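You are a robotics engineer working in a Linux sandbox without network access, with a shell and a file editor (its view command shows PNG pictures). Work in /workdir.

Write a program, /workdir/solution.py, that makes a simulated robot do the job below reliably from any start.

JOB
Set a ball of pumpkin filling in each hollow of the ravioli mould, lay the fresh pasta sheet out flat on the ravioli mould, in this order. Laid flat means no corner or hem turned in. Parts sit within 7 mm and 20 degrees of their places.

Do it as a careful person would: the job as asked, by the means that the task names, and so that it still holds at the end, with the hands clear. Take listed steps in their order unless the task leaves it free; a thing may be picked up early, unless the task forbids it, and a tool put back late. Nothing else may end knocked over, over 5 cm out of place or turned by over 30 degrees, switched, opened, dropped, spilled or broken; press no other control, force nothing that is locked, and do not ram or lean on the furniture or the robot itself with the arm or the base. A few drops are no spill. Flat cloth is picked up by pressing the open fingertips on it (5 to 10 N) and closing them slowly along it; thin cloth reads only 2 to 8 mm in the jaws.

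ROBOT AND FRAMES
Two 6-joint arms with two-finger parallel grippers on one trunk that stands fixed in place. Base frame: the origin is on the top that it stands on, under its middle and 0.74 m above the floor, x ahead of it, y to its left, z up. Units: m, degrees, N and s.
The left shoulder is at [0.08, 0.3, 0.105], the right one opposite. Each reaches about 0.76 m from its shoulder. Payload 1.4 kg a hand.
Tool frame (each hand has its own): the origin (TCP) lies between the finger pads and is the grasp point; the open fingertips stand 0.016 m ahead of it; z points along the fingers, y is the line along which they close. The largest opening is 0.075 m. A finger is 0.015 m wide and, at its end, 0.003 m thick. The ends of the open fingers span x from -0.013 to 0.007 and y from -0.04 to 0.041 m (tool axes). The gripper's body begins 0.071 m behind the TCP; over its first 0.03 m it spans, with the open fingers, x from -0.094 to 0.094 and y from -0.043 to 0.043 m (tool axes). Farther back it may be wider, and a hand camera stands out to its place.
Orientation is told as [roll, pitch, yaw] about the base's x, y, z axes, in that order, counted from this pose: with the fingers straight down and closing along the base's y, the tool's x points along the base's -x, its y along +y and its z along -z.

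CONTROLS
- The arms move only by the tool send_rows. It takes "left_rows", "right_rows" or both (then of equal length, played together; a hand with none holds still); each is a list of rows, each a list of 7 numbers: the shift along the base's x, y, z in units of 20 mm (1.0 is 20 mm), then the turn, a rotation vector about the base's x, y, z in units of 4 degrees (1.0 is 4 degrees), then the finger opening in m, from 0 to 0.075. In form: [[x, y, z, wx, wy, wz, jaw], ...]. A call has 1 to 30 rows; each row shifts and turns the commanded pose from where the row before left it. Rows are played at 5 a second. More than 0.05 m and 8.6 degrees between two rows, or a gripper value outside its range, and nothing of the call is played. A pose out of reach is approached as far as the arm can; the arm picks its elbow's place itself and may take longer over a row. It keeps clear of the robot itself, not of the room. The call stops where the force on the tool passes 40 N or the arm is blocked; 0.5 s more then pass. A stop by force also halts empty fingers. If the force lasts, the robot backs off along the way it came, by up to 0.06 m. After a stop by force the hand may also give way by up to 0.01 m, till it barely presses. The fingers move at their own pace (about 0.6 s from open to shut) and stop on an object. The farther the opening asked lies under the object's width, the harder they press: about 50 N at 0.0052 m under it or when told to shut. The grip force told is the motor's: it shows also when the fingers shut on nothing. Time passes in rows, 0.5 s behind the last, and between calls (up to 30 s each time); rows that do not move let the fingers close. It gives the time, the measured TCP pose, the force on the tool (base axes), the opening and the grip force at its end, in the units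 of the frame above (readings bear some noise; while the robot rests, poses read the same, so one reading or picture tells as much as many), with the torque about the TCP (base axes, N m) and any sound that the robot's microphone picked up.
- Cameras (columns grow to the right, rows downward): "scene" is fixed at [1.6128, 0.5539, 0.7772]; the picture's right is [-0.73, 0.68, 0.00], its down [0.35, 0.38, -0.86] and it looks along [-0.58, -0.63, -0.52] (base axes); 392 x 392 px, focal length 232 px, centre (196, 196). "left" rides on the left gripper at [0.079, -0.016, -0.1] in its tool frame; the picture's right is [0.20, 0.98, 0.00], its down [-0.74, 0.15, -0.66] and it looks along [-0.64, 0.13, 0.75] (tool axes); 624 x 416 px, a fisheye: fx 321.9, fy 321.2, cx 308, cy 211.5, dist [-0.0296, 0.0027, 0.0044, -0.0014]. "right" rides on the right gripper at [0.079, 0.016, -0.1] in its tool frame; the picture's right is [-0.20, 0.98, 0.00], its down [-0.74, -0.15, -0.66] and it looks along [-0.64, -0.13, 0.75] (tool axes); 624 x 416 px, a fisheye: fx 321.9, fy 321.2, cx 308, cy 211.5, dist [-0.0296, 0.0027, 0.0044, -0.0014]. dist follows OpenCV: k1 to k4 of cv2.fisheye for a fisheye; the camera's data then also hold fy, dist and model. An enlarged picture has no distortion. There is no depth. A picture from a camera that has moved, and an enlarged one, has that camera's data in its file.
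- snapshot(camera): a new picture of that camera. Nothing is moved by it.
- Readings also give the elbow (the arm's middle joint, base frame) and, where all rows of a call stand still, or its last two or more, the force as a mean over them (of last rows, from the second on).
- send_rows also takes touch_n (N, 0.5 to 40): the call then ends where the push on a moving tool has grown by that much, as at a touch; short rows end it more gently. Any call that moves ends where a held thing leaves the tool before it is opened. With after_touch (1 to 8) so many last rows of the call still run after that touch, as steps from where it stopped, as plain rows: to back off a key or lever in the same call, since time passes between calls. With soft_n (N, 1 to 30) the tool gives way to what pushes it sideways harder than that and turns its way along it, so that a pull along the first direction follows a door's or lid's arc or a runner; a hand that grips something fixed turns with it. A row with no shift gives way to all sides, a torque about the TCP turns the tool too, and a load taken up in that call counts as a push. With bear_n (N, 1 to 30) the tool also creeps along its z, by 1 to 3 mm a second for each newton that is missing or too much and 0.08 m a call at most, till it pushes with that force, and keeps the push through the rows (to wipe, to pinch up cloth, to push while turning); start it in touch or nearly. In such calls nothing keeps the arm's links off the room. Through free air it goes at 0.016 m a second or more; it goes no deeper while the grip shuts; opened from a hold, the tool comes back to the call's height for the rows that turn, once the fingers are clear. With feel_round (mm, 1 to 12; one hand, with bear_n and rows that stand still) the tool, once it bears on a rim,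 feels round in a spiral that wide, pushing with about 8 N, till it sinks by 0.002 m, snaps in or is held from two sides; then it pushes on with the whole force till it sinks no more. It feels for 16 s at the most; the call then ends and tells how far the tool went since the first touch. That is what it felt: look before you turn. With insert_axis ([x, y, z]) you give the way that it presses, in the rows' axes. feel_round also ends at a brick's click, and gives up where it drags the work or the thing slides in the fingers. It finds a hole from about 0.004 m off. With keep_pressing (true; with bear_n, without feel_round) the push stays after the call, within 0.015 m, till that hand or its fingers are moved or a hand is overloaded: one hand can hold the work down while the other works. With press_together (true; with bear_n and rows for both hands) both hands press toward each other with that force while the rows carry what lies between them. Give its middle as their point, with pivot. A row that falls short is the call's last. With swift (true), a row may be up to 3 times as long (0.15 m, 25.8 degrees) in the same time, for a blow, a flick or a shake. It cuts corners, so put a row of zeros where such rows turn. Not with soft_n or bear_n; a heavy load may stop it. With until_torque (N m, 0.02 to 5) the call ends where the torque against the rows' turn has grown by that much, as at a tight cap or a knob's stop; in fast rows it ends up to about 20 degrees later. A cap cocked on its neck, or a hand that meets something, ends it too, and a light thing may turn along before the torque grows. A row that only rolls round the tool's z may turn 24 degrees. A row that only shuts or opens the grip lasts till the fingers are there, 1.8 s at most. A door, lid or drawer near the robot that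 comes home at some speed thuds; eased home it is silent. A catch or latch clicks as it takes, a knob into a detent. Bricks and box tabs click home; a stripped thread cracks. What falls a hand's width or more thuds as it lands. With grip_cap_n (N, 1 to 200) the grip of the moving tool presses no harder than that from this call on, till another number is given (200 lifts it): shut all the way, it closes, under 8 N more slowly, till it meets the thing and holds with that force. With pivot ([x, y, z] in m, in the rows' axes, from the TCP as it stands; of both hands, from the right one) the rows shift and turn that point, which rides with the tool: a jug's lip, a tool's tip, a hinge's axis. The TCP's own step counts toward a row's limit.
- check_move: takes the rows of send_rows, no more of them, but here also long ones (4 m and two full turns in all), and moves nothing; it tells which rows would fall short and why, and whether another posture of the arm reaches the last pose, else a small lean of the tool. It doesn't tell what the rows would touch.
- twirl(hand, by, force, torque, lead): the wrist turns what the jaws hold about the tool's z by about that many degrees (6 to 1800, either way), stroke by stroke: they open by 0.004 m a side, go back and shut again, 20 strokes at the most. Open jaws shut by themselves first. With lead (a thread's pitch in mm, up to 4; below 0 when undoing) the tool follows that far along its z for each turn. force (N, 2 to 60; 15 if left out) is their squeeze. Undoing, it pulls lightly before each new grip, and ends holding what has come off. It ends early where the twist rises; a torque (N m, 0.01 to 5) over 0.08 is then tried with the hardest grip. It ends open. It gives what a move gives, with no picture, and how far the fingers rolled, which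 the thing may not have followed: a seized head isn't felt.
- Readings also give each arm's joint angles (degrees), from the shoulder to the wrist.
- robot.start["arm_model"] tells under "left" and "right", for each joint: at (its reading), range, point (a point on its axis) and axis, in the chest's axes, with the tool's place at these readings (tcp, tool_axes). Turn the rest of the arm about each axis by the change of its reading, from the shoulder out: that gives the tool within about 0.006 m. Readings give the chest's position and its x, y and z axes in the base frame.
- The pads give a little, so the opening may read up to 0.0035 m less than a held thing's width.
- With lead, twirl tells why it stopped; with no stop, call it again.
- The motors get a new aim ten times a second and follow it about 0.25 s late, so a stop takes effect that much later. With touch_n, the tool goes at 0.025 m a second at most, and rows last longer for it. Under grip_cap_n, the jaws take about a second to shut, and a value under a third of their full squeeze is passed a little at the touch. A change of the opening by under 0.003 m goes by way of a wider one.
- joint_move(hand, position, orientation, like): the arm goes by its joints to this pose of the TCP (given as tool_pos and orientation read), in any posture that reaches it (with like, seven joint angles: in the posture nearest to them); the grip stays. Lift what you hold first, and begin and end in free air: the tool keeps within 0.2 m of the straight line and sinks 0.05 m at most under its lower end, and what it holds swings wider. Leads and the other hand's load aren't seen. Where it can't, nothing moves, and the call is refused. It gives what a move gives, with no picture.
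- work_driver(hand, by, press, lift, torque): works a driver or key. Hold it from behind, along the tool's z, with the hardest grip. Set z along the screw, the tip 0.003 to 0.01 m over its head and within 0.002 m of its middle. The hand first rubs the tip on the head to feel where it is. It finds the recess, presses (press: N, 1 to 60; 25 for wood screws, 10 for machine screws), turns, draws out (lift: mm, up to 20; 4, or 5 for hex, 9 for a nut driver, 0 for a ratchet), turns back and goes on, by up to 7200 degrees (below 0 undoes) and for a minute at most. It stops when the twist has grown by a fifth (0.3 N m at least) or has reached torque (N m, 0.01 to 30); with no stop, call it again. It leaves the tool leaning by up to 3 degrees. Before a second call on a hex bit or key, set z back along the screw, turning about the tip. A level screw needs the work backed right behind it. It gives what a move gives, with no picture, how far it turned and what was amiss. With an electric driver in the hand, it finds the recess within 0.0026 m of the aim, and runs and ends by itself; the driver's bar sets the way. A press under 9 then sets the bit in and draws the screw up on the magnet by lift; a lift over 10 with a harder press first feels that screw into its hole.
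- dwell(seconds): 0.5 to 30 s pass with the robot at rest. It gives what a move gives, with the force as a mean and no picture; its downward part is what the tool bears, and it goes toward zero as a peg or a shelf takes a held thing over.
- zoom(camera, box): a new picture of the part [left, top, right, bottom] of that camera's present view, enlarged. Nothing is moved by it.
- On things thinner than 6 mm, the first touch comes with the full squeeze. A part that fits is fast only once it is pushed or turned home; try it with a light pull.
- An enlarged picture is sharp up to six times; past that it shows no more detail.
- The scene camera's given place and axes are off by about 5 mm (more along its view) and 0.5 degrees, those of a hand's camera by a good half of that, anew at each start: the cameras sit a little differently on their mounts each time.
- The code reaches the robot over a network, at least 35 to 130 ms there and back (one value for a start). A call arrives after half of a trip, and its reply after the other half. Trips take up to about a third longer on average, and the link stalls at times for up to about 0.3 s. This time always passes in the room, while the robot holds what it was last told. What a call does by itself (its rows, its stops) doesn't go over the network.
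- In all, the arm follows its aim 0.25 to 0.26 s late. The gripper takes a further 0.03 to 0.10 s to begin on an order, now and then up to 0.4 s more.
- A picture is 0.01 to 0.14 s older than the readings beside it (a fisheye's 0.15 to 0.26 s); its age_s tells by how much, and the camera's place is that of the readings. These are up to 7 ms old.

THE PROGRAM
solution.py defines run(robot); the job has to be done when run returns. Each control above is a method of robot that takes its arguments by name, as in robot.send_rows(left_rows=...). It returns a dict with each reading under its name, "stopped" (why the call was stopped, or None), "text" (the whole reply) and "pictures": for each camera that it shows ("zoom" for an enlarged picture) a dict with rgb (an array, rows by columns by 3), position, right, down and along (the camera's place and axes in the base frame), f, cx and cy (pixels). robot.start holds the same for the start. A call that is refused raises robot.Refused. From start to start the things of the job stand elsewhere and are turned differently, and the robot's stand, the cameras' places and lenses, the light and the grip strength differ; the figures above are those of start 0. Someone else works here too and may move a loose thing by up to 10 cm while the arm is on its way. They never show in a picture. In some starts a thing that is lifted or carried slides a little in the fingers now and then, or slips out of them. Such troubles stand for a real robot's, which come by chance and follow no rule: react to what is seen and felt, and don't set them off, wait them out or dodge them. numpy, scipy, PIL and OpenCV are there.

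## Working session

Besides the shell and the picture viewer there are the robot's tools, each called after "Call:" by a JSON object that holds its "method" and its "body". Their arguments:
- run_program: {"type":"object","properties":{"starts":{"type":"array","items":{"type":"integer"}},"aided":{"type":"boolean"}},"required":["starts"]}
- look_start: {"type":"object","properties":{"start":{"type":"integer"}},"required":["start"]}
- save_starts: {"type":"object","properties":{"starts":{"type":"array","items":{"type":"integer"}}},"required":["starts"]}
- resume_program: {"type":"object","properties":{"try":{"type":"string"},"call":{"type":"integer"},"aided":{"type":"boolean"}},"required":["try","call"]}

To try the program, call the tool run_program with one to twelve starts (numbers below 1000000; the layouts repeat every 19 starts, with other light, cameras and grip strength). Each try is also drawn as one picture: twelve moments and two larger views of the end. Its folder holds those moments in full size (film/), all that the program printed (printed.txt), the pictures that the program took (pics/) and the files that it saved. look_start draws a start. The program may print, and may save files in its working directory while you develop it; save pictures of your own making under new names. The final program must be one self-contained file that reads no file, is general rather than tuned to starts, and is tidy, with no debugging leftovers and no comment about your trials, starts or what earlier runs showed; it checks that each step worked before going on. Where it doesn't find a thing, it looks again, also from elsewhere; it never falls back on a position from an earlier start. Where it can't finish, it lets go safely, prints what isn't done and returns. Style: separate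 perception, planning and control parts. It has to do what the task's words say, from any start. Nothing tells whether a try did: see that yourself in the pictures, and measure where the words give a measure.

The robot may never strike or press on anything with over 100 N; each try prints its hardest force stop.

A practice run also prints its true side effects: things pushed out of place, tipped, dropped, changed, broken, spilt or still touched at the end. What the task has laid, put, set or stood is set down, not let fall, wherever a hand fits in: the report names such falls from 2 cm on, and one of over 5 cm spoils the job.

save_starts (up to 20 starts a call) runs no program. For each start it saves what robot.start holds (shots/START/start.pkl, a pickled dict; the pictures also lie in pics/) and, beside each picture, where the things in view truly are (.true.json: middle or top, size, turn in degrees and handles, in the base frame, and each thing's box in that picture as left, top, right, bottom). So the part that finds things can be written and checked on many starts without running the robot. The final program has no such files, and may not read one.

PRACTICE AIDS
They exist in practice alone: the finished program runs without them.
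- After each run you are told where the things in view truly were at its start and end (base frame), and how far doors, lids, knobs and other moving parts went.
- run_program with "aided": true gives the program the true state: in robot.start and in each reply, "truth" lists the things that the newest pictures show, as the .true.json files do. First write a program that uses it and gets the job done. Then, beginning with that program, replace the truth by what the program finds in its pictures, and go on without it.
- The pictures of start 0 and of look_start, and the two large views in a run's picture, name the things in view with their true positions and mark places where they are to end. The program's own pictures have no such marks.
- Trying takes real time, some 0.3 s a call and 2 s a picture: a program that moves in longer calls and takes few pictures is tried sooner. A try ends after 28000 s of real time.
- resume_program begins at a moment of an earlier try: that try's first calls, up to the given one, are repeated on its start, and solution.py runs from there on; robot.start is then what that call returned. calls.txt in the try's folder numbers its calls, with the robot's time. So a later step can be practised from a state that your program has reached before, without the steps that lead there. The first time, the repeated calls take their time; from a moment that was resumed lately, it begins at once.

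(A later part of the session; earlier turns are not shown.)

```bash
cd /workdir; cat src/m_plan.py src/n_plan_sheet.py
```

```text
# =============================================================== PLANNING

class Kinematics:
    """What one arm can reach, from the robot's own model of it and the error learnt about that."""

    def __init__(self, model, chest):
        joints = [i for i, axis in enumerate(model['axis']) if np.linalg.norm(axis) > 0.5]
        self.zero = np.radians(model['at'])[joints]
        self.limits = np.radians(model['range'])[joints]
        self.points = np.array(model['point'])[joints] + chest
        self.axes = unit(np.array(model['axis'])[joints])
        self.tool = Pose(np.array(model['tcp']) + chest,
                         Rotation.from_matrix(np.array(model['tool_axes']).T).as_matrix())
        self.base = at_height(self.points[0], 0.0)
        self.error = np.zeros((2, 3))      # shift and turn from read to true, in axes that swing with the arm

    def azimuth(self, point):
        return heading(point - self.base)

    def radius(self, point):
        return flat_distance(point, self.base)

    def swing(self, point):
        return about_z(self.azimuth(point))

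    def true(self, read):
        return read.nudged((self.error @ self.swing(read.p).T).ravel())

    def read(self, true):
        return true.nudged(-(self.error @ self.swing(true.p).T).ravel())

    def forward(self, angles):
        """The tool's pose, and each joint's place and axis."""
        link, points, axes = Pose(np.zeros(3), np.eye(3)), [], []
        for point, axis, angle in zip(self.points, self.axes, angles - self.zero):
            points.append(link.world(point))
            axes.append(link.R @ axis)
            rotation = turn(axis * angle)
            link = Pose(link.world(point - rotation @ point), link.R @ rotation)
        return Pose(link.world(self.tool.p), link.R @ self.tool.R), np.array(points), np.array(axes)

    def reaches(self, pose, margin=4):
        """Whether joint angles that stay a margin inside their ranges give a tool pose."""
        pose = self.read(pose)
        low, high = self.limits[:, 0] + np.radians(margin), self.limits[:, 1] - np.radians(margin)
        angles = np.radians([self.azimuth(pose.p - 0.15 * pose.R[:, 2]) * self.axes[0, 2], 15, 100, 50, 90, 0])
        jaws = self.forward(angles)[0].R.T @ pose.R[:, 1]
        angles[5] = np.arctan2(-jaws[0], jaws[1]) * np.sign(self.axes[5] @ self.tool.R[:, 2])
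        for _ in range(20):
            angles = np.clip(angles, low, high)
            tool, points, axes = self.forward(angles)
            error = np.r_[pose.p - tool.p, 0.15 * turn_of(pose.R @ tool.R.T)]
            if np.linalg.norm(error) < 3e-4:
                return True
            jacobian = np.vstack([np.cross(axes, tool.p - points).T, 0.15 * axes.T])
            step = np.linalg.solve(jacobian.T @ jacobian + 1e-5 * np.eye(6), jacobian.T @ error)
            angles = angles + step * min(1, 0.4 / np.abs(step).max())
        return False

    def leaned(self, pose, margin=3):
        """The pose, leaned outwards about the fingertips as far as it takes to reach it; or None."""
        axis = -direction(self.azimuth(pose.p) + 90)
        for lean in range(0, 66, 3):
            candidate = tips_at(tips_of(pose), turn(axis * np.radians(lean)) @ pose.R)
            if self.reaches(candidate, margin):
                return candidate
        return None

    def line(self, start, goal, step):
        """Poses on the straight way from start to goal, leaned where they must be."""
        return [self.leaned(pose, 2) or pose for pose in straight(start, goal, step)[:-1]] + [goal]

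    def arc(self, start, goal, step):
        """Poses from start to goal that swing round the shoulder."""
        def polar(pose):
            azimuth = self.azimuth(pose.p)
            relative = about_z(-azimuth) @ pose.R @ FINGERS_DOWN
            return np.r_[azimuth, self.radius(pose.p), pose.p[2],
                         Rotation.from_matrix(relative).as_euler('xyz', degrees=True)]

        def pose_of(x):
            return Pose(self.base + x[1] * direction(x[0]) + x[2] * UP, attitude(x[3], x[4], x[5] + x[0]))

        first, last = polar(start), polar(goal)
        rough = [pose_of(x) for x in np.linspace(first, last, 9)]
        count = 8 * max(steps_between(a, b, step) for a, b in zip(rough, rough[1:]))
        between = [pose_of(x) for x in np.linspace(first, last, int(count) + 2)[1:-1]]
        return [self.leaned(pose, 2) or pose for pose in between] + [goal]

    def routes(self, start, goal, clearance, step):
        """Ways from start to goal that keep the TCP above a clearance, the shortest first."""
        def raised(pose, height, radius=0.0):
            point = at_height(pose.p, max(pose.p[2], height))
            point += direction(self.azimuth(point)) * max(0.0, radius - self.radius(point))
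            return self.leaned(Pose(point, pose.R), 2) or Pose(point, pose.R)

        if flat_distance(start.p, goal.p) < 0.012 and steps_between(start, goal, 1.0) < 3:
            yield self.line(start, goal, 0.02)
        for height, radius in ((clearance, 0.0), (clearance, 0.24), (0.13, 0.0), (0.17, 0.3)):
            stops = [raised(start, height), raised(start, height, radius),
                     raised(goal, height, radius), raised(goal, height)]
            path = self.line(start, stops[0], 0.02)
            for a, b in zip(stops, stops[1:]):
                path += self.arc(a, b, step)
            yield path + self.line(stops[-1], goal, 0.02)


def tips_of(pose):
    return pose.world([0.0, 0.0, FINGER_REACH])


def tips_at(point, axes):
    return Pose(point - FINGER_REACH * axes[:, 2], axes)


def steps_between(start, goal, step, turn_step=7.0):
    return max(np.linalg.norm(goal.p - start.p) / step,
               np.degrees(np.linalg.norm(turn_of(goal.R @ start.R.T))) / turn_step)


def straight(start, goal, step, turn_step=7.0):
    """Evenly spaced poses on the straight way from start to goal."""
    count = max(1, int(np.ceil(steps_between(start, goal, step, turn_step))))
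    change = np.r_[goal.p - start.p, turn_of(goal.R @ start.R.T)]
    return [start.nudged(change * i / count) for i in range(1, count + 1)]


def parking_pose(kinematics):
    azimuth = 70 * np.sign(kinematics.base[1])
    return Pose(kinematics.base + 0.27 * direction(azimuth) + 0.14 * UP, attitude(0, 0, azimuth))


def view_poses(kinematics, point, height, yaw=None):
    """Poses at a height from which the hand's camera looks at a point, facing a yaw if it can; best first."""
    azimuth = kinematics.azimuth(point)
    least = np.interp(kinematics.radius(point), [0.11, 0.2], [75, 0])
    yaws = [azimuth - np.sign(azimuth) * aside for aside in (least, min(least + 40, 95), -45, 90)]
    for yaw in yaws if yaw is None else [azimuth + wrap(yaw - azimuth, 180)] + yaws:
        for lean in range(0, 46, 3):
            axes = turn(-direction(azimuth + 90) * np.radians(lean)) @ attitude(0, 0, yaw)
            camera, sight = axes @ CAMERA, axes @ CLEAR_SIGHT
            place = at_height(point - camera - sight * (MOULD_TOP - height - camera[2]) / sight[2], height)
            place += direction(kinematics.azimuth(place)) * max(0.0, 0.14 - kinematics.radius(place))
            if kinematics.reaches(Pose(place, axes), 3):
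                yield Pose(place, axes)
                break


def pitches(preferred=0):
    """The hand's pitches, from the preferred one outwards; below zero the fingers point away from the camera."""
    return sorted(range(-36, 33, 4), key=lambda pitch: abs(pitch - preferred + 1))


def stances(kinematics, point, pitch):
    """Attitudes of one pitch, fingertips level, in which the arm can work at a point; the handiest first."""
    azimuth = kinematics.azimuth(point)
    stations = [at_height(point + 0.012 * direction(azimuth), z) for z in (0.085, 0.028)]
    for aside in (0, 30, -30, 60, -60, 90, -90):
        axes = attitude(0, pitch, azimuth - aside * np.sign(azimuth))
        if all(kinematics.reaches(Pose(station, axes)) for station in stations):
            yield axes
        elif aside == 0 and kinematics.radius(point) > 0.3:
            return


# The sheet is pinched at the middle of a short hem and drawn lengthwise onto the mould.
# Its pose and the mould's are taken with their x axes pointing the way of that draw.

PINCH_OPENING = 0.034
PINCH = np.array([SHEET[0] - 0.025, 0.0, 0.0])      # the middle between the fingers, on the sheet
FOOTING = PINCH + np.array([[0.023, 0.0, 0.0], [-0.023, 0.0, 0.0]])
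# Stations of the fingertips, from the middle of the mould's top. At the first the sheet hangs beside the mould,
# whose edge then brushes its tail back.
STATIONS = np.array([[-0.15, 0.0, 0.126], [-0.05, 0.0, 0.122], [-0.015, 0.0, 0.098], [0.014, 0.0, 0.064],
                     [0.034, 0.0, 0.03], [0.06, 0.0, 0.013]])
SIGHTINGS = np.array([[-0.06, 0.0, 0.028], [0.06, 0.0, 0.028]])      # where the empty hand measures that way


@dataclass
class Hold:
    """How the hand holds the sheet: the side to which its camera stands, and its pitch."""
    kinematics: Kinematics
    side: int
    pitch: float
    skew: float = 0.0        # how much more yaw its camera sees in things than the way of the hand bears out

    def level(self, yaw, point):
        """The pose with both fingertips level at a point, on a sheet of some yaw."""
        return tips_at(point, attitude(0, self.pitch, yaw + 90 * self.side))

    def yaw_of(self, pose):
        """The yaw of the sheet that a hand holds in a pose."""
        return heading(pose.R[:, 1]) - 90 - 90 * self.side

    def rock(self, yaw, point):
        """The least turn about the pinched fold, which so stays level, by which the arm reaches a point; or None."""
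        outward = np.sign(direction(yaw) @ (self.kinematics.base - point))
        return next((outward * angle for angle in range(0, 37, 4)
                     if self.kinematics.reaches(self.rocked(yaw, point, outward * angle), 3)), None)

    def rocked(self, yaw, point, angle):
        """The level pose turned about the fold; above zero, the finger nearer to the hem is the lower one."""
        return tips_at(point, turn(direction(yaw + 90) * np.radians(angle)) @ self.level(yaw, point).R)

    def at(self, yaw, point):
        angle = self.rock(yaw, point)
        if angle is not None:
            return self.rocked(yaw, point, angle)
        return self.kinematics.leaned(self.level(yaw, point)) or self.level(yaw, point)

    def over(self, mould, point):
        return self.at(mould.yaw + self.skew, mould.world(point))


def lane(tips, moulds):
    """The mould's pose as the fingertips' readings have it, from how it was seen with them at two places."""
    first, last = (mould.local(point) for mould, point in zip(moulds, tips))
    axes = about_z(heading(tips[1] - tips[0]) - heading(last - first))
    return Pose(tips[1] - axes @ last, axes)


def holds(kinematics, sheet, mould):
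    """Holds with which an arm can pinch the sheet and draw it over the mould, the most upright first."""
    spot = at_height(sheet.world(PINCH), BLOCK_TOP)
    spot += 0.01 * direction(kinematics.azimuth(spot))
    found = []
    for hold in (Hold(kinematics, side, pitch) for side in (-1, 1) for pitch in pitches()):
        if all(kinematics.reaches(hold.level(sheet.yaw, spot + z * UP)) for z in (0.03, -0.01)):
            rocks = [hold.rock(mould.yaw, point) for point in mould.world(STATIONS[[0, 1, -1]])]
            if None not in rocks:
                found.append((abs(hold.pitch) + 0.7 * np.abs(rocks).max(), hold))
    return [hold for _, hold in sorted(found, key=lambda entry: entry[0])]


def footing(sheet, board, shifts=np.zeros(3)):
    """How far inside the block's top both pinching fingers stand, with the sheet shifted."""
    block = Support(board, BLOCK)
    return -np.max([block.overhang(foot + shifts) for foot in sheet.world(FOOTING)], 0)


def strokes(sheet, board):
    """Ways of a fingertip on the sheet that slide its hem onto the block, as (start, shift); best first.

    The finger presses near the edge that leads, as cloth can be pulled but not pushed.
    """
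    shifts = grid([0.16, 0.16], 0.004)
    shift = shifts[np.argmin(np.linalg.norm(shifts, axis=1) + (footing(sheet, board, shifts) < 0.017))]
    way = unit(shift)
    block = Support(board, BLOCK)
    places = grid(SHEET - 0.012, 0.005)
    spots = at_height(sheet.p, BLOCK_TOP + SHEET_THICKNESS) + places @ sheet.R.T
    along = way @ sheet.R
    ahead = np.min((SHEET - places[:, :2] * np.sign(along[:2])) / (np.abs(along[:2]) + 1e-6), 1)
    aside = np.abs(np.cross(spots - sheet.world(0.25 * PINCH), way)[:, 2])
    lengths = np.linspace(0, min(np.linalg.norm(shift), 0.05), 11)
    on_block = np.array([block.overhang(spots + length * way) < -0.011 for length in lengths])
    room = lengths[np.maximum(np.cumprod(on_block, 0).sum(0) - 1, 0)]
    cost = ahead + 0.6 * aside + 1.5 * (lengths[-1] - room)
    for index in sorted(np.nonzero(room > 0.3 * lengths[-1])[0], key=cost.__getitem__)[:60:6]:
        yield spots[index], room[index] * way


def pressing_poses(kinematics, start, shift):
    """Poses of the shut fingers on a point from which they can make a stroke, the most upright first."""
    far = max(start, start + shift, key=kinematics.radius) + 0.025 * UP
    far += 0.008 * direction(kinematics.azimuth(far))
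    asides = (0, 45, -45, 90, -90) if kinematics.radius(far) < 0.53 else (70, -70, 90, -90)
    for aside in asides:
        pose = kinematics.leaned(tips_at(far, attitude(0, 0, kinematics.azimuth(far) + aside)))
        if pose is not None and pose.R[2, 2] < -0.68:
            yield tips_at(start, pose.R)



def centring_stroke(sheet):
    """A way of a fingertip that draws a laid sheet towards the middle of the mould, as (start, shift) in its axes.

    It keeps between the hollows and near the edge that leads, and works on the end that is farther off.
    """
    x, y, _ = -sheet.p
    if abs(x) > abs(y):
        length = min(abs(x), 0.02)
        return np.sign(x) * np.array([[LAID[0] - 0.014 - abs(x), 0.0, 0.0], [length, 0.0, 0.0]])
    end = -0.031 if sheet.yaw * y >= 0 else 0.031
    inside = LAID[1] - 0.016 + np.sign(y) * sheet.world([end, 0.0, 0.0])[1]
    return np.array([end, np.sign(y) * inside, 0.0]), np.array([0.0, np.sign(y) * min(1.1 * abs(y), 0.025), 0.0])
```

```bash
cd /workdir; cat src/p_arm.py src/q_search.py src/r_fill.py
```

```text
# ================================================================ CONTROL

class Unfinished(Exception):
    """The job cannot go on."""


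class Interrupted(Exception):
    """A move was stopped, fell short or had no clear way."""


class Arm:
    """One arm: its readings, its moves and its camera."""

    def __init__(self, robot, side):
        self.robot, self.side = robot, side
        self.kinematics = Kinematics(robot.start['arm_model'][side], np.array(robot.start['chest position']))
        self._note(robot.start)
        self._sent = self._read
        self.jaw = min(self.opening, FULL_OPENING)
        self.mount_errors, self.pose_errors = [], []
        self._picture = None

    def _note(self, reply):
        self._read = Pose(np.array(reply[self.side + '_tool_pos']), attitude(*reply[self.side + '_orientation']))
        self.opening = reply[self.side + '_gripper_width']
        self.force = np.array(reply[self.side + '_contact_force'])

    @property
    def tool(self):
        return self.kinematics.true(self._read)

    @property
    def aim(self):
        return self.kinematics.true(self._sent)

    def _rows(self, poses):
        path = [self._sent] + [self.kinematics.read(pose) for pose in poses]
        return [[*map(float, (b.p - a.p) / 0.02), *map(float, np.degrees(turn_of(b.R @ a.R.T)) / 4), float(self.jaw)]
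                for a, b in zip(path, path[1:])]

    def _send(self, rows, **options):
        for first in range(0, len(rows), 30):
            reply = self.robot.send_rows(**{self.side + '_rows': rows[first:first + 30]}, **options)
            self._note(reply)
            if reply['stopped'] or 'out of reach' in reply['text']:
                self._sent = self._read
                raise Interrupted(reply['stopped'] or 'out of reach')

    def can(self, way, onward=()):
        """Whether the arm gets along a way, and on through a few more poses, without meeting the robot."""
        some = way[::-1][::1 + len(way) // (30 - len(onward))][::-1] + list(onward)
        try:
            return 'every row is in reach' in self.robot.check_move(**{self.side + '_rows': self._rows(some)})['text']
        except self.robot.Refused:
            return False

    def play(self, poses, rest=1):
        """Go through poses, a row for each unless it is too long, and rest at the last."""
        poses = [pose for a, b in zip([self.aim] + poses, poses) for pose in straight(a, b, 0.046, 8.2)]
        self._send(self._rows(poses + poses[-1:] * rest))
        self._sent = self.kinematics.read(poses[-1])

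    def line(self, goal, step=0.02, rest=1):
        self.play(self.kinematics.line(self.aim, goal, step), rest)

    def shift(self, offset, step=0.02, rest=1):
        self.play(straight(self.aim, self.aim.shifted(offset), step), rest)

    def settle(self, point, step=0.01, tolerance=0.0008):
        """Bring the TCP to a point in free air, making up for what the soft joints leave."""
        self.shift(point - self.aim.p, step)
        for _ in range(3):
            left = point - self.tool.p
            if not tolerance < np.linalg.norm(left) < 0.008:
                break
            self.shift(left, step)

    def press_down(self, free, most, give=0.0065):
        """Sink by free, then in small steps until the joints give way by so much; whether they did within most."""
        start, trailing = self.aim.p[2], 0.003
        self.shift(-free * UP, 0.005)
        while True:
            lag = self.tool.p[2] - self.aim.p[2]
            trailing = min(trailing, lag)
            if lag - trailing >= give or start - self.aim.p[2] > most:
                return lag - trailing >= give
            self.shift(-0.0025 * UP)

    def drag(self, shift):
        """Draw the pressed fingertips by a shift, leading them as far as friction makes them trail."""
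        start, way = self.tool.p, unit(shift)
        for _ in range(5):
            left = np.linalg.norm(shift) - (self.tool.p - start) @ way
            if left < 0.002 or flat_distance(self.tool.p, self.aim.p) > 0.03:
                break
            self.shift((left + 0.003) * way, 0.005)

    def let_up(self, height):
        """Take the strain off pressed fingertips and lift them."""
        self.line(Pose(self.tool.p + height * UP, self.aim.R), 0.008, rest=0)

    def rise(self, height, step=0.02):
        if self.aim.p[2] < height - 0.003:
            goal = Pose(at_height(self.aim.p, height), self.aim.R)
            self.line(self.kinematics.leaned(goal, 2) or goal, step, rest=0)

    def way_to(self, goal, clearance=0.085, step=0.035, onward=()):
        """A clear way to a pose from which the arm gets on through a few more, or None."""
        if not self.kinematics.reaches(goal, 1):
            return None
        return next((way for way in self.kinematics.routes(self.aim, goal, clearance, step)
                     if self.can(way, onward)), None)

    def travel(self, goal, clearance=0.085, step=0.035):
        way = self.way_to(goal, clearance, step)
        if way is None:
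            raise Interrupted('no clear way')
        self.play(way)

    def set_jaws(self, *openings, **options):
        """Stand still and take the fingers through openings, a row for each."""
        self.jaw = openings[-1]
        self._send([[0.0] * 6 + [float(opening)] for opening in openings + openings[-1:] * 2], **options)

    def look(self):
        self._picture = self.robot.snapshot(camera=self.side)['pictures'][self.side]
        if self.opening > 0.045 and len(self.mount_errors) < 9:
            error = mount_error(self._picture, self._read, self.opening)
            if error is not None:
                self.mount_errors += [error] * (3 if self.opening > 0.07 else 1)
        return self.last_view()

    def last_view(self):
        mount = np.median(self.mount_errors, 0) if self.mount_errors else np.zeros(3)
        return hand_view(self._picture, self._read, self.tool, self.opening, mount)

    def calibrate(self, mould):
        """Learn the hand's true tilt and height from the level mould just seen; gives the mould as it truly lies."""
        before = self.tool
        levelling = np.cross(mould.R[:, 2], UP)
        sunk = MOULD_TOP - (before.p + turn(levelling) @ (mould.p - before.p))[2]
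        self.pose_errors.append(self.kinematics.error + [sunk * UP, levelling @ self.kinematics.swing(before.p)])
        self.kinematics.error = np.median(self.pose_errors, 0)
        return self.tool.carrying(before, mould)


class Workplace:
    """The robot, and where it last saw the mould."""

    SCENE_SPOTS = ((0.42, 0.18), (0.2, -0.12), (0.2, 0.45), (0.5, -0.35), (0.55, 0.55), (0.15, -0.55))
    VIEW_HEIGHT = 0.14

    def __init__(self, robot):
        self.robot = robot
        self.arms = [Arm(robot, side) for side in ('left', 'right')]
        self.scene = View(robot.start['pictures']['scene'])
        self.active = None
        self.mould = None

    def use(self, arm):
        """Hand the work to an arm; the other one goes out of its way."""
        if arm is not self.active:
            for other in self.arms:
                if other is not arm:
                    other.travel(parking_pose(other.kinematics), 0.12)
        self.active = arm
        return arm

    def arms_for(self, *points):
        """Both arms: first the one at work while it reaches the points with ease, else the nearer one."""
        def strain(arm):
            return max(arm.kinematics.radius(point) for point in points) - 0.12 * (arm is self.active)
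        return sorted(self.arms, key=strain)

    def scene_view(self, point, half):
        """An enlarged picture of the scene camera round a point, or None if that is out of its sight."""
        size = np.array(self.scene.rgb.shape[1::-1])
        pixel = self.scene.project(at_height(point, MOULD_TOP))
        depth = self.scene.camera.local(at_height(point, MOULD_TOP))[2]
        if depth < 0.1:
            return None
        radius = np.clip(half * self.scene.focal[0] / depth, 25, size.min() / 2)
        if np.any(np.abs(pixel - size / 2) > size / 2 + radius / 2):
            return None
        pixel = np.clip(pixel, radius, size - radius)
        box = [int(value) for value in np.r_[pixel - radius, pixel + radius]]
        return View(self.robot.zoom(camera='scene', box=box)['pictures']['zoom'])

    def hand_view(self, arm, point, height=VIEW_HEIGHT, yaw=None):
        """Take a hand's camera over a point; gives its view, or None if it cannot get there."""
        self.use(arm)
        ways = (arm.way_to(pose, min(height, 0.1)) for pose in view_poses(arm.kinematics, point, height, yaw))
        way = next(filter(None, ways), None)
        if way is None:
            return None
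        arm.play(way)
        return arm.look()

    def views(self, hints, arms):
        """Views of the table for a thing that is not in sight, the likeliest and quickest first."""
        spots = [np.array([x, y, 0.0]) for x, y in self.SCENE_SPOTS]
        for point in hints:
            yield self.hand_view(min(arms, key=self.arms_for(point).index), point)
        for point in hints + spots:
            yield self.scene_view(point, 0.3)
        for arm in arms:
            inward = -np.sign(arm.kinematics.base[1])
            for radius, azimuth in ((0.38, 0), (0.38, 35), (0.38, 70), (0.2, 25), (0.25, -55)):
                yield self.hand_view(arm, arm.kinematics.base + radius * direction(inward * azimuth))
            for point in spots[:3]:
                yield self.scene_view(point, 0.3)

    def search(self, finder, hints=(), arms=None):
        """What a finder first makes out in a view of the table, or None."""
        found = (finder(view) for view in self.views(list(hints), arms or self.arms) if view is not None)
        return next((thing for thing in found if thing is not None), None)

    def search_mould(self, arms=None):
        def anywhere(view):
            return find_mould(view, np.array([0.35, 0.0, 0.0]), 0.6, tilt_spread=3.0 if view.fisheye else 0.7)

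        mould = self.search(anywhere, [] if self.mould is None else [self.mould.p], arms)
        if mould is None:
            raise Unfinished('the mould was not found')
        self.mould = mould if self.mould is None else mould.facing(self.mould.yaw)

    def survey_mould(self, arm, height=VIEW_HEIGHT, across=False):
        """Look at the whole mould with a hand's camera, following it if it was moved; gives that view."""
        for _ in range(4):
            view = self.hand_view(arm, self.mould.p, height, self.mould.yaw + 90 if across else None)
            found = None if view is None else find_mould(view, self.mould.p, 0.15)
            if found is None:
                self.search_mould([arm])
                continue
            moved = flat_distance(found.p, self.mould.p)
            self.mould = found.facing(self.mould.yaw)
            if moved < 0.04:
                self.mould = arm.calibrate(self.mould)
                debug('survey', arm.side, self.mould.p * 1000, round(self.mould.yaw, 1))
                return arm.last_view()
        raise Unfinished('the mould could not be seen from close by')

    def track_mould(self, view):
        """The mould in a close view, if it is still where it was."""
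        mould = find_mould(view, self.mould.p, 0.028, self.mould.yaw)
        self.mould = mould or self.mould
        return mould

    def back_off(self):
        """Take the working hand up and away from whatever has stopped it."""
        with contextlib.suppress(Interrupted):
            if self.active is not None:
                self.active.rise(max(0.07, min(0.14, self.active.aim.p[2] + 0.02)), 0.01)

    def withdraw(self):
        """Set down what a hand still holds, and take the hands clear."""
        for arm in self.arms:
            if arm.jaw < 0.001 and arm.opening > 0.0015:
                with contextlib.suppress(Interrupted):
                    arm.press_down(0.005, arm.tool.p[2], 0.002)
                arm.set_jaws(arm.opening + 0.015)
            with contextlib.suppress(Interrupted):
                arm.rise(0.14)
                arm.travel(parking_pose(arm.kinematics), 0.14)


class Filling:
    """The first step: a ball into each hollow."""

    GRIP = np.array([-0.001, 0.0, 0.014])      # where a ball's middle is held, in tool axes
    OPENING = 0.05
    HOVER = 0.07
    ROOMS = (0.012, 0.025, 0.004)              # to spare from the robot's body, tried in turn

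    def __init__(self, place):
        self.place = place
        self.filled = np.zeros(len(HOLLOWS), bool)
        self.loose = []
        self.hints = []
        self.setbacks = 0
        self.pitch = None          # of the hand while it carries a ball, which so stays upright

    def run(self):
        self.place.search_mould()
        for _ in range(50):
            try:
                if self.pitch is not None:
                    self.deliver(self.place.active)
                elif not self.filled.all():
                    self.fetch()
                elif self.inspect(self.place.active):
                    return
            except Interrupted as reason:
                debug('interrupted', reason)
                self.setbacks += 1
                self.place.back_off()
        raise Unfinished(f'{np.sum(~self.filled)} of the hollows have no ball')

    def inspect(self, arm):
        """Look at the whole mould and note which hollows hold a ball; whether all do."""
        if self.pitch is None:
            arm.jaw = 0.0 if arm.mount_errors else FULL_OPENING
        view = self.place.survey_mould(arm, Workplace.VIEW_HEIGHT if self.pitch is None else self.HOVER)
        covered, seen = filled_hollows(view, self.place.mould)
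        if self.pitch is None:
            self.filled = np.where(seen, covered, self.filled)
        if 0 < covered.sum() < 6 or not seen.all(): debug('inspect', covered.astype(int), seen.astype(int), true_balls(self.place))
        return self.filled.all()

    def next_hollow(self, arm):
        hollows = self.place.mould.world(HOLLOWS)
        index = min(np.nonzero(~self.filled)[0], key=lambda i: arm.kinematics.radius(hollows[i]))
        return index, hollows[index]

    def loose_in(self, view):
        """The balls in a view that lie on the table, the platter or the mould, but in no hollow."""
        def is_loose(ball):
            point = ball.on_level(BALL_HEIGHT)
            fits = np.linalg.norm(ball.p - point) < 0.03 + 0.18 * np.linalg.norm(point - view.camera.p)
            seated = min(flat_distance(ball.on_level(SEAT_HEIGHT), hollow)
                         for hollow in self.place.mould.world(HOLLOWS)) < (0.02 if view.fisheye else 0.045)
            return ball.sight[2] < -0.2 and fits and not seated and -0.1 < point[0] < 0.8 and abs(point[1]) < 0.85

        return list(filter(is_loose, find_balls(view)))

    def stance(self, arm, point, pitch):
        """An attitude of a pitch in which the arm gets to a point with room to spare from the robot, or None."""
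        room = self.ROOMS[self.setbacks % len(self.ROOMS)]
        ways = (-unit(at_height(point, 0)), -direction(arm.kinematics.azimuth(point)))
        spots = [at_height(point + room * way, z) for way in ways for z in (0.06, 0.024)]
        return next((axes for axes in stances(arm.kinematics, point, pitch)
                     if arm.way_to(Pose(at_height(point, 0.024), axes), onward=[Pose(spot, axes) for spot in spots])),
                    None)

    def fetch(self):
        """Take a loose ball, with an arm and at a pitch that serve for setting it down too."""
        if not self.loose:
            balls = self.place.search(lambda view: self.loose_in(view) or None, self.hints)
            if balls is None:
                if self.inspect(self.place.arms_for(self.place.mould.p)[0]):
                    return
                raise Unfinished(f'no ball was found for {np.sum(~self.filled)} of the hollows')
            self.loose = [ball.on_level(BALL_HEIGHT) for ball in balls]
        arms = self.place.arms_for(np.mean(self.loose, 0), self.place.mould.p)
        self.loose.sort(key=arms[0].kinematics.radius)
        guess = self.loose.pop(0)
        self.hints = [guess]
        for arm in arms:
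            self.place.use(arm)
            if not arm.pose_errors and self.inspect(arm):
                return
            hollow = self.next_hollow(arm)[1]
            for pitch in pitches():
                axes = self.stance(arm, guess, pitch) if any(True for _ in stances(arm.kinematics, hollow, pitch)) else None
                if axes is not None and self.stance(arm, hollow, pitch) is not None:
                    self.pitch = pitch if self.take(arm, guess, axes) else None
                    if self.pitch is None: debug('take failed', arm.side, guess * 1000, 'pitch', pitch, round(arm.opening * 1000, 1))
                    return
        debug('no stance', guess * 1000)
        self.setbacks += 1

    def take(self, arm, guess, axes):
        """Close in on the ball at a guess and grip it; whether that worked."""
        arm.jaw = self.OPENING
        arm.travel(Pose(at_height(guess, self.HOVER + 0.005), axes), self.HOVER + 0.005)
        low = False
        for _ in range(5):
            seen = sorted((ball.p for ball in self.loose_in(arm.look()) if ball.whole > 0.4),
                          key=lambda point: flat_distance(point, guess))
            there = bool(seen) and flat_distance(seen[0], guess) < (0.015 if low else 0.04)
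            if not low or not there:
                unseen = [old for old in self.loose if all(flat_distance(old, new) > 0.04 for new in seen)]
                self.loose = seen[there:] + unseen
            if not there:
                break
            guess = seen[0]
            grasp = Pose(guess - axes @ self.GRIP, axes)
            if low and flat_distance(grasp.p, arm.tool.p) < 0.007:
                arm.settle(grasp.p)
                arm.set_jaws(0.0, grip_cap_n=7)
                if self.holds(arm):
                    return True
                arm.set_jaws(self.OPENING)
                break
            low = flat_distance(grasp.p, arm.tool.p) < 0.025
            if low:
                over = Pose(at_height(grasp.p, max(arm.aim.p[2] - 0.02, grasp.p[2] + 0.014)), axes)
                arm.play(straight(arm.aim, over, 0.02) + straight(over, grasp.shifted(0.012 * UP), 0.012))
            else:
                arm.travel(Pose(at_height(grasp.p, self.HOVER + 0.005), axes), self.HOVER + 0.005)
        return False

    @staticmethod
    def holds(arm):
        return 0.018 < arm.opening < 0.036

    def deliver(self, arm):
        """Carry the held ball over an empty hollow and set it in."""
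        index, hollow = self.next_hollow(arm)
        axes = next((axes for pitch in pitches(self.pitch)
                     for axes in [self.stance(arm, hollow, pitch)] if axes is not None), None)
        if axes is None:
            raise Unfinished('a hollow is out of reach')
        start, grip = arm.tool.p, self.GRIP
        arm.travel(Pose(at_height(hollow - axes @ self.GRIP, self.HOVER - 0.003), axes), self.HOVER, 0.03)
        for attempt in range(8):
            if not self.holds(arm):
                debug('lost ball')
                self.pitch, self.loose, self.hints = None, [], [arm.tool.p, (arm.tool.p + start) / 2, start]
                self.inspect(arm)
                return
            view = arm.look()
            mould = self.place.track_mould(view)
            if mould is None:
                debug('mould lost')
                self.inspect(arm)
                return
            ball = ball_near(view, arm.tool.world(grip))
            if ball is not None and ball.whole > 0.52:
                grip = arm.tool.local(ball.p)
            error = self.way_to_seat(arm, grip, mould, index)
            sideways = np.hypot(*error[:2])
            if attempt > 2: debug('put', index, 'err', error * 1000)
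            if error[2] > -0.003 and sideways < (0.0013 if attempt < 4 else 0.003):
                arm.set_jaws(arm.opening + 0.009)
                self.pitch, self.filled[index] = None, True
                arm.rise(self.HOVER)
                return
            if sideways > 0.004 and error[2] < -0.008:
                arm.shift(at_height(error, 0), rest=0)
                arm.settle(arm.aim.p + (error[2] + 0.005) * UP)
            else:
                arm.settle(arm.tool.p + error)

    @staticmethod
    def way_to_seat(arm, grip, mould, index):
        """The shift that centres the held ball in a hollow, with the fingertips just over the mould."""
        error = HOLLOWS[index] - mould.local(arm.tool.world(grip))
        tips = arm.tool.world([[x, y, FINGER_REACH] for x in (-0.005, 0.005) for y in (-0.017, 0.017)])
        error[2] = 0.0015 - mould.local(tips)[:, 2].min()
        return about_z(mould.yaw) @ error
```

```bash
cd /workdir; cat src/s_cover.py src/z_run.py dev/tail.py dev/xs.py dev/sub.py
```

```text
class Covering:
    """The second step: the sheet onto the filled mould."""

    ROCKS = (1.0, 3.5, -1.5)      # tilts with which both fingertips may come to bear, tried in turn

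    def __init__(self, place):
        self.place = place
        self.misses = 0
        self.sheet = self.board = None

    def run(self):
        self.search()
        arm = self.place.arms_for(self.sheet.p, self.place.mould.p)[0]
        for _ in range(14):
            try:
                self.survey(arm)
                if self.board is not None and footing(self.sheet, self.board) < 0.008:
                    self.slide(arm)
                    continue
                chosen, hold = self.choose_hold()
                if chosen is not arm:
                    arm = chosen
                elif self.carry(arm, hold):
                    return
            except Interrupted as reason:
                debug('interrupted', reason)
                self.place.back_off()
        raise Unfinished('the sheet is not laid on the mould')

    def note(self, sheet, board):
        self.sheet = sheet.facing(heading(self.place.mould.p - sheet.p))
        self.place.mould = self.place.mould.facing(self.sheet.yaw)
        self.board = board

    def search(self):
        found = self.place.search(lambda view: find_sheet(view, view.middle(), 0.3, self.place.mould),
                                  [] if self.sheet is None else [self.sheet.p])
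        if found is None:
            raise Unfinished('the sheet was not found')
        self.note(*found)

    def survey(self, arm):
        """Look at the whole sheet and its board with a hand's camera, following it if it was moved."""
        if not arm.pose_errors:
            self.place.survey_mould(arm)
        arm.jaw = 0.0
        for _ in range(4):
            view = self.place.hand_view(arm, self.sheet.world(0.3 * PINCH), 0.13, self.sheet.yaw + 90)
            found = None if view is None else find_sheet(view, self.sheet.p, 0.15, self.place.mould, self.board)
            if found is None:
                debug('sheet not seen')
                self.search()
                continue
            moved = flat_distance(found[0].p, self.sheet.p)
            self.note(*found)
            debug('sheet', self.sheet.p[:2] * 1000, round(self.sheet.yaw, 1), 'footing', self.board and round(footing(self.sheet, self.board) * 1000), true_sheet(self.place)[:26])
            if moved < 0.06:
                return
        raise Unfinished('the sheet could not be seen from close by')

    def slide(self, arm):
        """Slide the sheet on its board with the shut fingers, towards where its hem can be pinched."""
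        for start, shift in strokes(self.sheet, self.board):
            for pose in pressing_poses(arm.kinematics, start, shift):
                way = arm.way_to(pose.shifted(0.026 * UP), onward=[pose, pose.shifted(shift)])
                if way is not None:
                    arm.play(way)
                    touched = arm.press_down(0.012, 0.05)
                    debug('slide', shift[:2] * 1000, touched, (tips_of(arm.tool) - start) * 1000)
                    if touched:
                        arm.drag(shift)
                    arm.let_up(0.02)
                    return
        raise Unfinished('the hem of the sheet cannot be brought onto the board')

    def choose_hold(self):
        """An arm and a hold for the draw that keep clear of the robot."""
        mould = self.place.mould
        for arm in self.place.arms_for(self.sheet.p, mould.p):
            self.place.use(arm)
            for hold in holds(arm.kinematics, self.sheet, mould):
                pinch = hold.level(self.sheet.yaw, at_height(self.sheet.world(PINCH), BLOCK_TOP - 0.005))
                draw = [hold.over(mould, point) for point in (*STATIONS, STATIONS[-1] + [0.008, 0.0, -0.006])]
                if arm.way_to(pinch.shifted(0.03 * UP), onward=[pinch] + draw):
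                    debug('hold', arm.side, hold.side, hold.pitch, [int(hold.rock(mould.yaw, p) or 0) for p in mould.world(STATIONS)])
                    return arm, hold
        raise Unfinished('no hand can draw the sheet onto the mould')

    def rehearse(self, arm, hold):
        """Go over the mould with the empty hand; gives the mould's pose for the draw, or None if it has moved."""
        arm.jaw = 0.0
        tips, moulds = [], []
        for point in SIGHTINGS:
            arm.travel(hold.over(self.place.mould, point), MOULD_TOP + 0.04, 0.02)
            moulds.append(self.place.track_mould(arm.look()))
            tips.append(tips_of(arm.tool))
            if moulds[-1] is None:
                debug('rehearsal: mould not seen', point)
                return None
        mould = lane(tips, moulds)
        hold.skew = wrap(moulds[1].yaw - mould.yaw)
        debug('lane', mould.p * 1000, round(mould.yaw, 1), 'skew', round(hold.skew, 1), mould.local(tips[0]) * 1000 - moulds[0].local(tips[0]) * 1000)
        return mould if abs(hold.skew) < 9 and flat_distance(mould.local(tips[0]), moulds[0].local(tips[0])) < 0.012 else None

    def carry(self, arm, hold):
        """Pinch the sheet and draw it over the mould; whether it was laid."""
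        place = self.place
        mould = self.rehearse(arm, hold)
        place.survey_mould(arm, across=True)
        if mould is None:
            return False
        outlook, seen = arm.aim, place.mould
        keep(place, arm, 'reference', seen)
        gripped = self.pinch(arm, hold)
        if gripped is None:
            return False
        now = self.lay(arm, hold, mould, (gripped - PINCH) * [1, 0, 0])
        return self.centre(arm, hold, now, *(now.carrying(mould, pose) for pose in (outlook, seen)))

    def centre(self, arm, hold, mould, outlook, seen):
        """Look at the laid sheet from an outlook and stroke it to the middle; whether it lies on the mould."""
        arm.jaw = 0.0
        for _ in range(6):
            arm.travel(arm.kinematics.leaned(outlook) or outlook)
            sheet, amiss = sheet_on_mould(arm.look(), seen)
            keep(self.place, arm, 'laid', seen)
            debug('laid', sheet.p[:2] * 1000, round(sheet.yaw), round(amiss * 1e6), true_sheet(self.place, True), true_balls(self.place))
            if np.linalg.norm(sheet.p) < 0.005:
                return True
            start, shift = centring_stroke(sheet)
            arm.travel(hold.over(mould, start + 0.024 * UP), MOULD_TOP + 0.04)
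            if arm.press_down(0.015, 0.04, 0.005):
                debug('nudge', start * 1000, shift * 1000, mould.local(tips_of(arm.tool)) * 1000)
                arm.drag(mould.R @ shift)
                debug('nudged', mould.local(tips_of(arm.tool)) * 1000)
            arm.let_up(0.025)
        return True

    def lay(self, arm, hold, mould, offset):
        """Take the pinched sheet beside the mould, draw it over that and let it go; gives the mould's last pose."""
        for _ in range(4):
            try:
                self.draw(arm, [hold.at(hold.yaw_of(arm.aim), at_height(tips_of(arm.aim), max(tips_of(arm.aim)[2], 0.09))),
                                hold.over(mould, STATIONS[0] + offset)])
                debug('entry', true_sheet(self.place, True), round(arm.opening * 1000, 1))
                moved = self.moved_mould(arm, hold, mould)
                if moved is not None:
                    mould = moved
                    continue
                path = [hold.over(mould, point + offset) for point in STATIONS[1:]]
                self.draw(arm, path)
                arm.settle(path[-1].p)
                break
            except Interrupted as reason:
                debug('draw interrupted', reason, arm.opening)
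                if not self.holds(arm):
                    raise
        else:
            raise Unfinished('the sheet could not be drawn over the mould')
        debug('end', (mould.local(tips_of(arm.tool)) - offset) * 1000, round(arm.opening * 1000, 1))
        arm.look()
        arm.set_jaws(*np.linspace(0, PINCH_OPENING + 0.006, 6)[1:])
        arm.look()
        arm.rise(0.09, 0.01)
        return mould

    @staticmethod
    def moved_mould(arm, hold, mould):
        """The mould's new pose for the draw, if it is seen to have been moved."""
        seen = find_mould(arm.look(), mould.p, 0.15, least=0.4)
        if seen is None:
            debug('   mould not seen at entry')
            return None
        tips = tips_of(arm.tool)
        now = Pose(at_height(tips + about_z(-hold.skew) @ (seen.p - tips), mould.p[2]),
                   about_z(seen.facing(mould.yaw).yaw - hold.skew))
        debug('   mould at entry', mould.local(now.p) * 1000, round(wrap(now.yaw - mould.yaw), 1))
        return now if flat_distance(now.p, mould.p) > 0.015 or abs(wrap(now.yaw - mould.yaw)) > 6 else None

    @staticmethod
    def holds(arm):
        return arm.jaw == 0 and arm.opening > 0.0011

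    @staticmethod
    def draw(arm, stations):
        path = [arm.aim]
        for station in stations:
            path += arm.kinematics.line(path[-1], station, 0.008)
        arm.play(path[1:])

    def see_hem(self, view, spread):
        """Place the sheet anew from a view close to its hem; whether it is still about where it was."""
        view = view.without(view.covered_by(self.place.mould.world(grid(MOULD, 0.005))))
        supports = supports_of(self.board, self.place.mould)
        sheet, support, _ = fit_sheet(view, dough_image(view), self.sheet, supports, self.sheet.world(PINCH), spread)
        debug('   hem', self.sheet.local(sheet.p) * 1000, round(sheet.yaw - self.sheet.yaw, 1), round(support, 2))
        if support < 0.3:
            return False
        if self.board is not None:
            self.board = sheet.carrying(self.sheet, self.board)
        self.sheet = sheet
        return True

    def pinch(self, arm, hold):
        """Press the open fingers on the hem and shut them; gives the point of the sheet that is held, or None."""
        def stand():
            spot = drape(self.sheet.world([PINCH]), supports_of(self.board, self.place.mould))[0]
            return hold.rocked(self.sheet.yaw, spot, self.ROCKS[self.misses % len(self.ROCKS)])

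        arm.jaw = PINCH_OPENING
        arm.travel(stand().shifted(0.028 * UP), 0.08)
        if not self.see_hem(arm.look(), 0.01):
            return None
        for _ in range(3):
            arm.line(stand().shifted(0.022 * UP), 0.01)
            if not arm.press_down(0.01, 0.048):
                return None
            sunk = stand().p[2] - arm.tool.p[2]
            view = arm.look().raised(sunk)
            keep(self.place, arm, 'touch', self.sheet, self.board, sunk)
            if not self.see_hem(view, 0.0003):
                return None
            gripped = self.sheet.local(tips_of(arm.tool))
            debug('touch', round(sunk * 1000, 1), gripped * 1000, round(wrap(heading(arm.tool.R[:, 1]) - self.sheet.yaw, 180), 1))
            if abs(gripped[0] - PINCH[0]) < 0.005 and abs(gripped[1]) < 0.007:
                break
            arm.let_up(0.012)
        with contextlib.suppress(Interrupted):      # a fold that gives way feels like a loss
            arm.set_jaws(*np.linspace(PINCH_OPENING, 0, 9)[1:], grip_cap_n=200)
        arm.set_jaws(0.0)
        arm.shift(0.022 * UP, 0.006)
        arm.look()
        debug('pinched', round(arm.opening * 1000, 1))
        if self.holds(arm):
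            return gripped
        self.misses += 1
        arm.shift(-0.01 * UP, 0.006)
        arm.set_jaws(0.015, 0.03, PINCH_OPENING)
        return None


def run(robot):
    place = Workplace(robot)
    try:
        Filling(place).run()
        Covering(place).run()
    except (Unfinished, Interrupted) as reason:
        print('Not done:', reason)
    place.withdraw()

# ---- development only
import pickle as _pk, traceback as _tb
np.set_printoptions(precision=1,suppress=True,linewidth=200)
_T=[0,0]
def debug(*a):
    with open('dbg.txt','a') as f: print(f'[{_T[0]} {_T[1]:.0f}s]',*a,file=f)
class _Proxy:
    def __init__(s,robot):
        s.r=robot;s.Refused=robot.Refused;s.start=dict(robot.start);s.log=[];s.last=s.start;s.truth=None
        if 'arm_model' not in s.start: s.start['arm_model']=_ARM
        if 'left_tool_pos' not in s.start:
            s.start.update(robot.dwell(seconds=0.5));s.last=s.start
        if 'scene' not in s.start.get('pictures',{}): s.start['pictures']=robot.snapshot(camera='scene')['pictures']
    def __getattr__(s,name):
        def call(**kw):
            r=getattr(s.r,name)(**kw);_T[0]+=1
            if 'time_s' in r:
                s.last=r;_T[1]=r['time_s']
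                extra=[l for l in r['text'].split('\n') if not l.startswith(('left_','right_','time_s','chest','left joints','right joints'))]
                if extra: debug('!',[e[:150] for e in extra],r['left_tool_pos'])
            for k,p in r.get('pictures',{}).items():
                side=kw['camera'] if kw['camera']!='scene' else 'left'
                s.truth=r.get('truth')
                s.log.append(dict(tag=f"c{_T[0]} {_T[1]:.0f}s",cam=kw['camera'],pic=p,p=np.array(s.last[side+'_tool_pos']),R=attitude(*s.last[side+'_orientation']),w=s.last[side+'_gripper_width'],truth=r.get('truth')))
            return r
        return call
_run=globals().get('experiment') or run
def run(robot):
    p=_Proxy(robot)
    try: _run(p)
    except Exception as e:
        print('CRASH',repr(e),[(f.name,f.lineno) for f in _tb.extract_tb(e.__traceback__)][-5:]);raise SystemExit(1)
    finally:
        _pk.dump(p.log,open('log.pkl','wb'))
_ARM={'left': {'at': [0.23, 24.85, 0.0, 72.66, 82.2, 89.78, 0.48], 'range': [[-148.0, 173.0], [-88.0, 118.0], [0.0, 0.0], [2.0, 175.0], [-88.0, 88.0], [2.0, 178.0], [-118.0, 118.0]], 'point': [[0.06, 0.3, -0.0409], [0.08, 0.2999, 0.0], [0.08, 0.2999, 0.0], [0.1909, 0.2994, 0.2396], [0.4417, 0.2984, 0.2671], [0.4815, 0.2983, 0.1933], [0.4422, 0.2983, 0.1578]], 'axis': [[0.0, 0.0, -1.0], [0.004, 1.0, 0.0], [0.0, 0.0, 0.0], [0.004, 1.0, 0.0], [0.004, 1.0, 0.0], [1.0, -0.004, 0.0051], [-0.005, 0.0038, 1.0]], 'slides': [False, False, False, False, False, False, False], 'tcp': [0.3989, 0.2976, 0.0265], 'tool_axes': [[-1.0, -0.0043, -0.005], [-0.0043, 1.0, -0.0038], [0.005, -0.0038, -1.0]]}, 'right': {'at': [0.26, 24.9, 0.0, 72.73, 81.94, 89.71, 0.53], 'range': [[-148.0, 173.0], [-88.0, 118.0], [0.0, 0.0], [2.0, 175.0], [-88.0, 88.0], [2.0, 178.0], [-118.0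, 118.0]], 'point': [[0.06, -0.3, -0.0409], [0.08, -0.2999, 0.0], [0.08, -0.2999, 0.0], [0.1911, -0.2994, 0.2395], [0.4419, -0.2982, 0.2664], [0.482, -0.2981, 0.1927], [0.4427, -0.2981, 0.1571]], 'axis': [[0.0, 0.0, 1.0], [-0.0046, 1.0, 0.0], [0.0, 0.0, 0.0], [-0.0046, 1.0, 0.0], [-0.0046, 1.0, 0.0], [-1.0, -0.0046, -0.0074], [0.0074, 0.0051, -1.0]], 'slides': [False, False, False, False, False, False, False], 'tcp': [0.3997, -0.2972, 0.0258], 'tool_axes': [[-1.0, 0.0047, -0.0074], [0.0047, 1.0, 0.0051], [0.0074, 0.0051, -1.0]]}}
def true_sheet(place,rel=False):
    robot=place.robot
    if robot.start.get('truth') is None: return ''
    T=robot.truth or []
    if rel: place.scene_view(place.mould.p,0.2);T=robot.truth or []
    for t in T:
        if t['name']=='ravioli mould' and 'centre' in t: _M[:]=[Pose(at_height(t['centre'],MOULD_TOP),about_z(t['yaw']))]
    fmt=lambda a: str((np.array(a)*1000).round().astype(int).tolist()).replace(' ','')
    out=''
    for x in T:
        if x['name']=='fresh pasta sheet':
            C=np.array(x['own_corners'])
            if rel:
                m=_M[0].facing(place.mould.yaw);out+=f"TRUE {fmt(m.local(np.array(x['centre'])))} {fmt(m.local(C))} {x['lies_open']} top {x['top_z']}"
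            else: out+=f"TRUE {fmt(x['centre'])} {heading(C[0]+C[3]-C[1]-C[2]):.1f} hem {fmt((C[0]+C[3])/2)}"
        if x['name']=='pasta board' and not rel: out+=f" board {fmt(x['centre'][:2])} {x['yaw']}"
    return out
_M=[]
def true_balls(place):
    T=place.robot.truth or [];ms=[t for t in T if t['name']=='ravioli mould' and 'centre' in t]
    if not ms: return ''
    m=Pose(at_height(ms[0]['centre'],MOULD_TOP),about_z(ms[0]['yaw']));o=[]
    for b in T:
        if b['name']!='pumpkin filling ball': continue
        d=m.local(np.array(b['centre']))-HOLLOWS;d=d[np.linalg.norm(d[:,:2],axis=1).argmin()]*1000
        if np.hypot(*d[:2])<25: o.append(f"{d[0]:.0f},{d[1]:.0f},z{d[2]+26:.0f},t{b.get('tilt')}")
    return ' '.join(o)
def keep(place,arm,*extra):
    e=[e for e in place.robot.log if e['cam']==arm.side][-1]
    e['extra']=[(x.p,x.R) if isinstance(x,Pose) else x for x in extra]
_look=Arm.last_view
def _last_view(self):
    e=[e for e in self.robot.log if e['cam']==self.side][-1]
    e['true']=(self.tool.p,self.tool.R);e['mount']=np.median(self.mount_errors,0) if self.mount_errors else np.zeros(3)
    return _look(self)
Arm.last_view=_last_view
def experiment(robot):
    place=Workplace(robot)
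    place.search_mould()
    arm=place.arms[0];arm.jaw=FULL_OPENING
    place.survey_mould(arm)
    try: Covering(place).run()
    except (Unfinished, Interrupted) as reason: print('Not done:', reason)
    place.withdraw()
def sub(f,a,b):
    f='/workdir/src/'+f if '/' not in f else f
    s=open(f).read();assert s.count(a)==1,(f,s.count(a),a);open(f,'w').write(s.replace(a,b))
def between(f,a,b,new):
    f='/workdir/src/'+f if '/' not in f else f
    s=open(f).read();i=s.index(a);j=s.index(b,i) if b else len(s);open(f,'w').write(s[:i]+new+s[j:])
```

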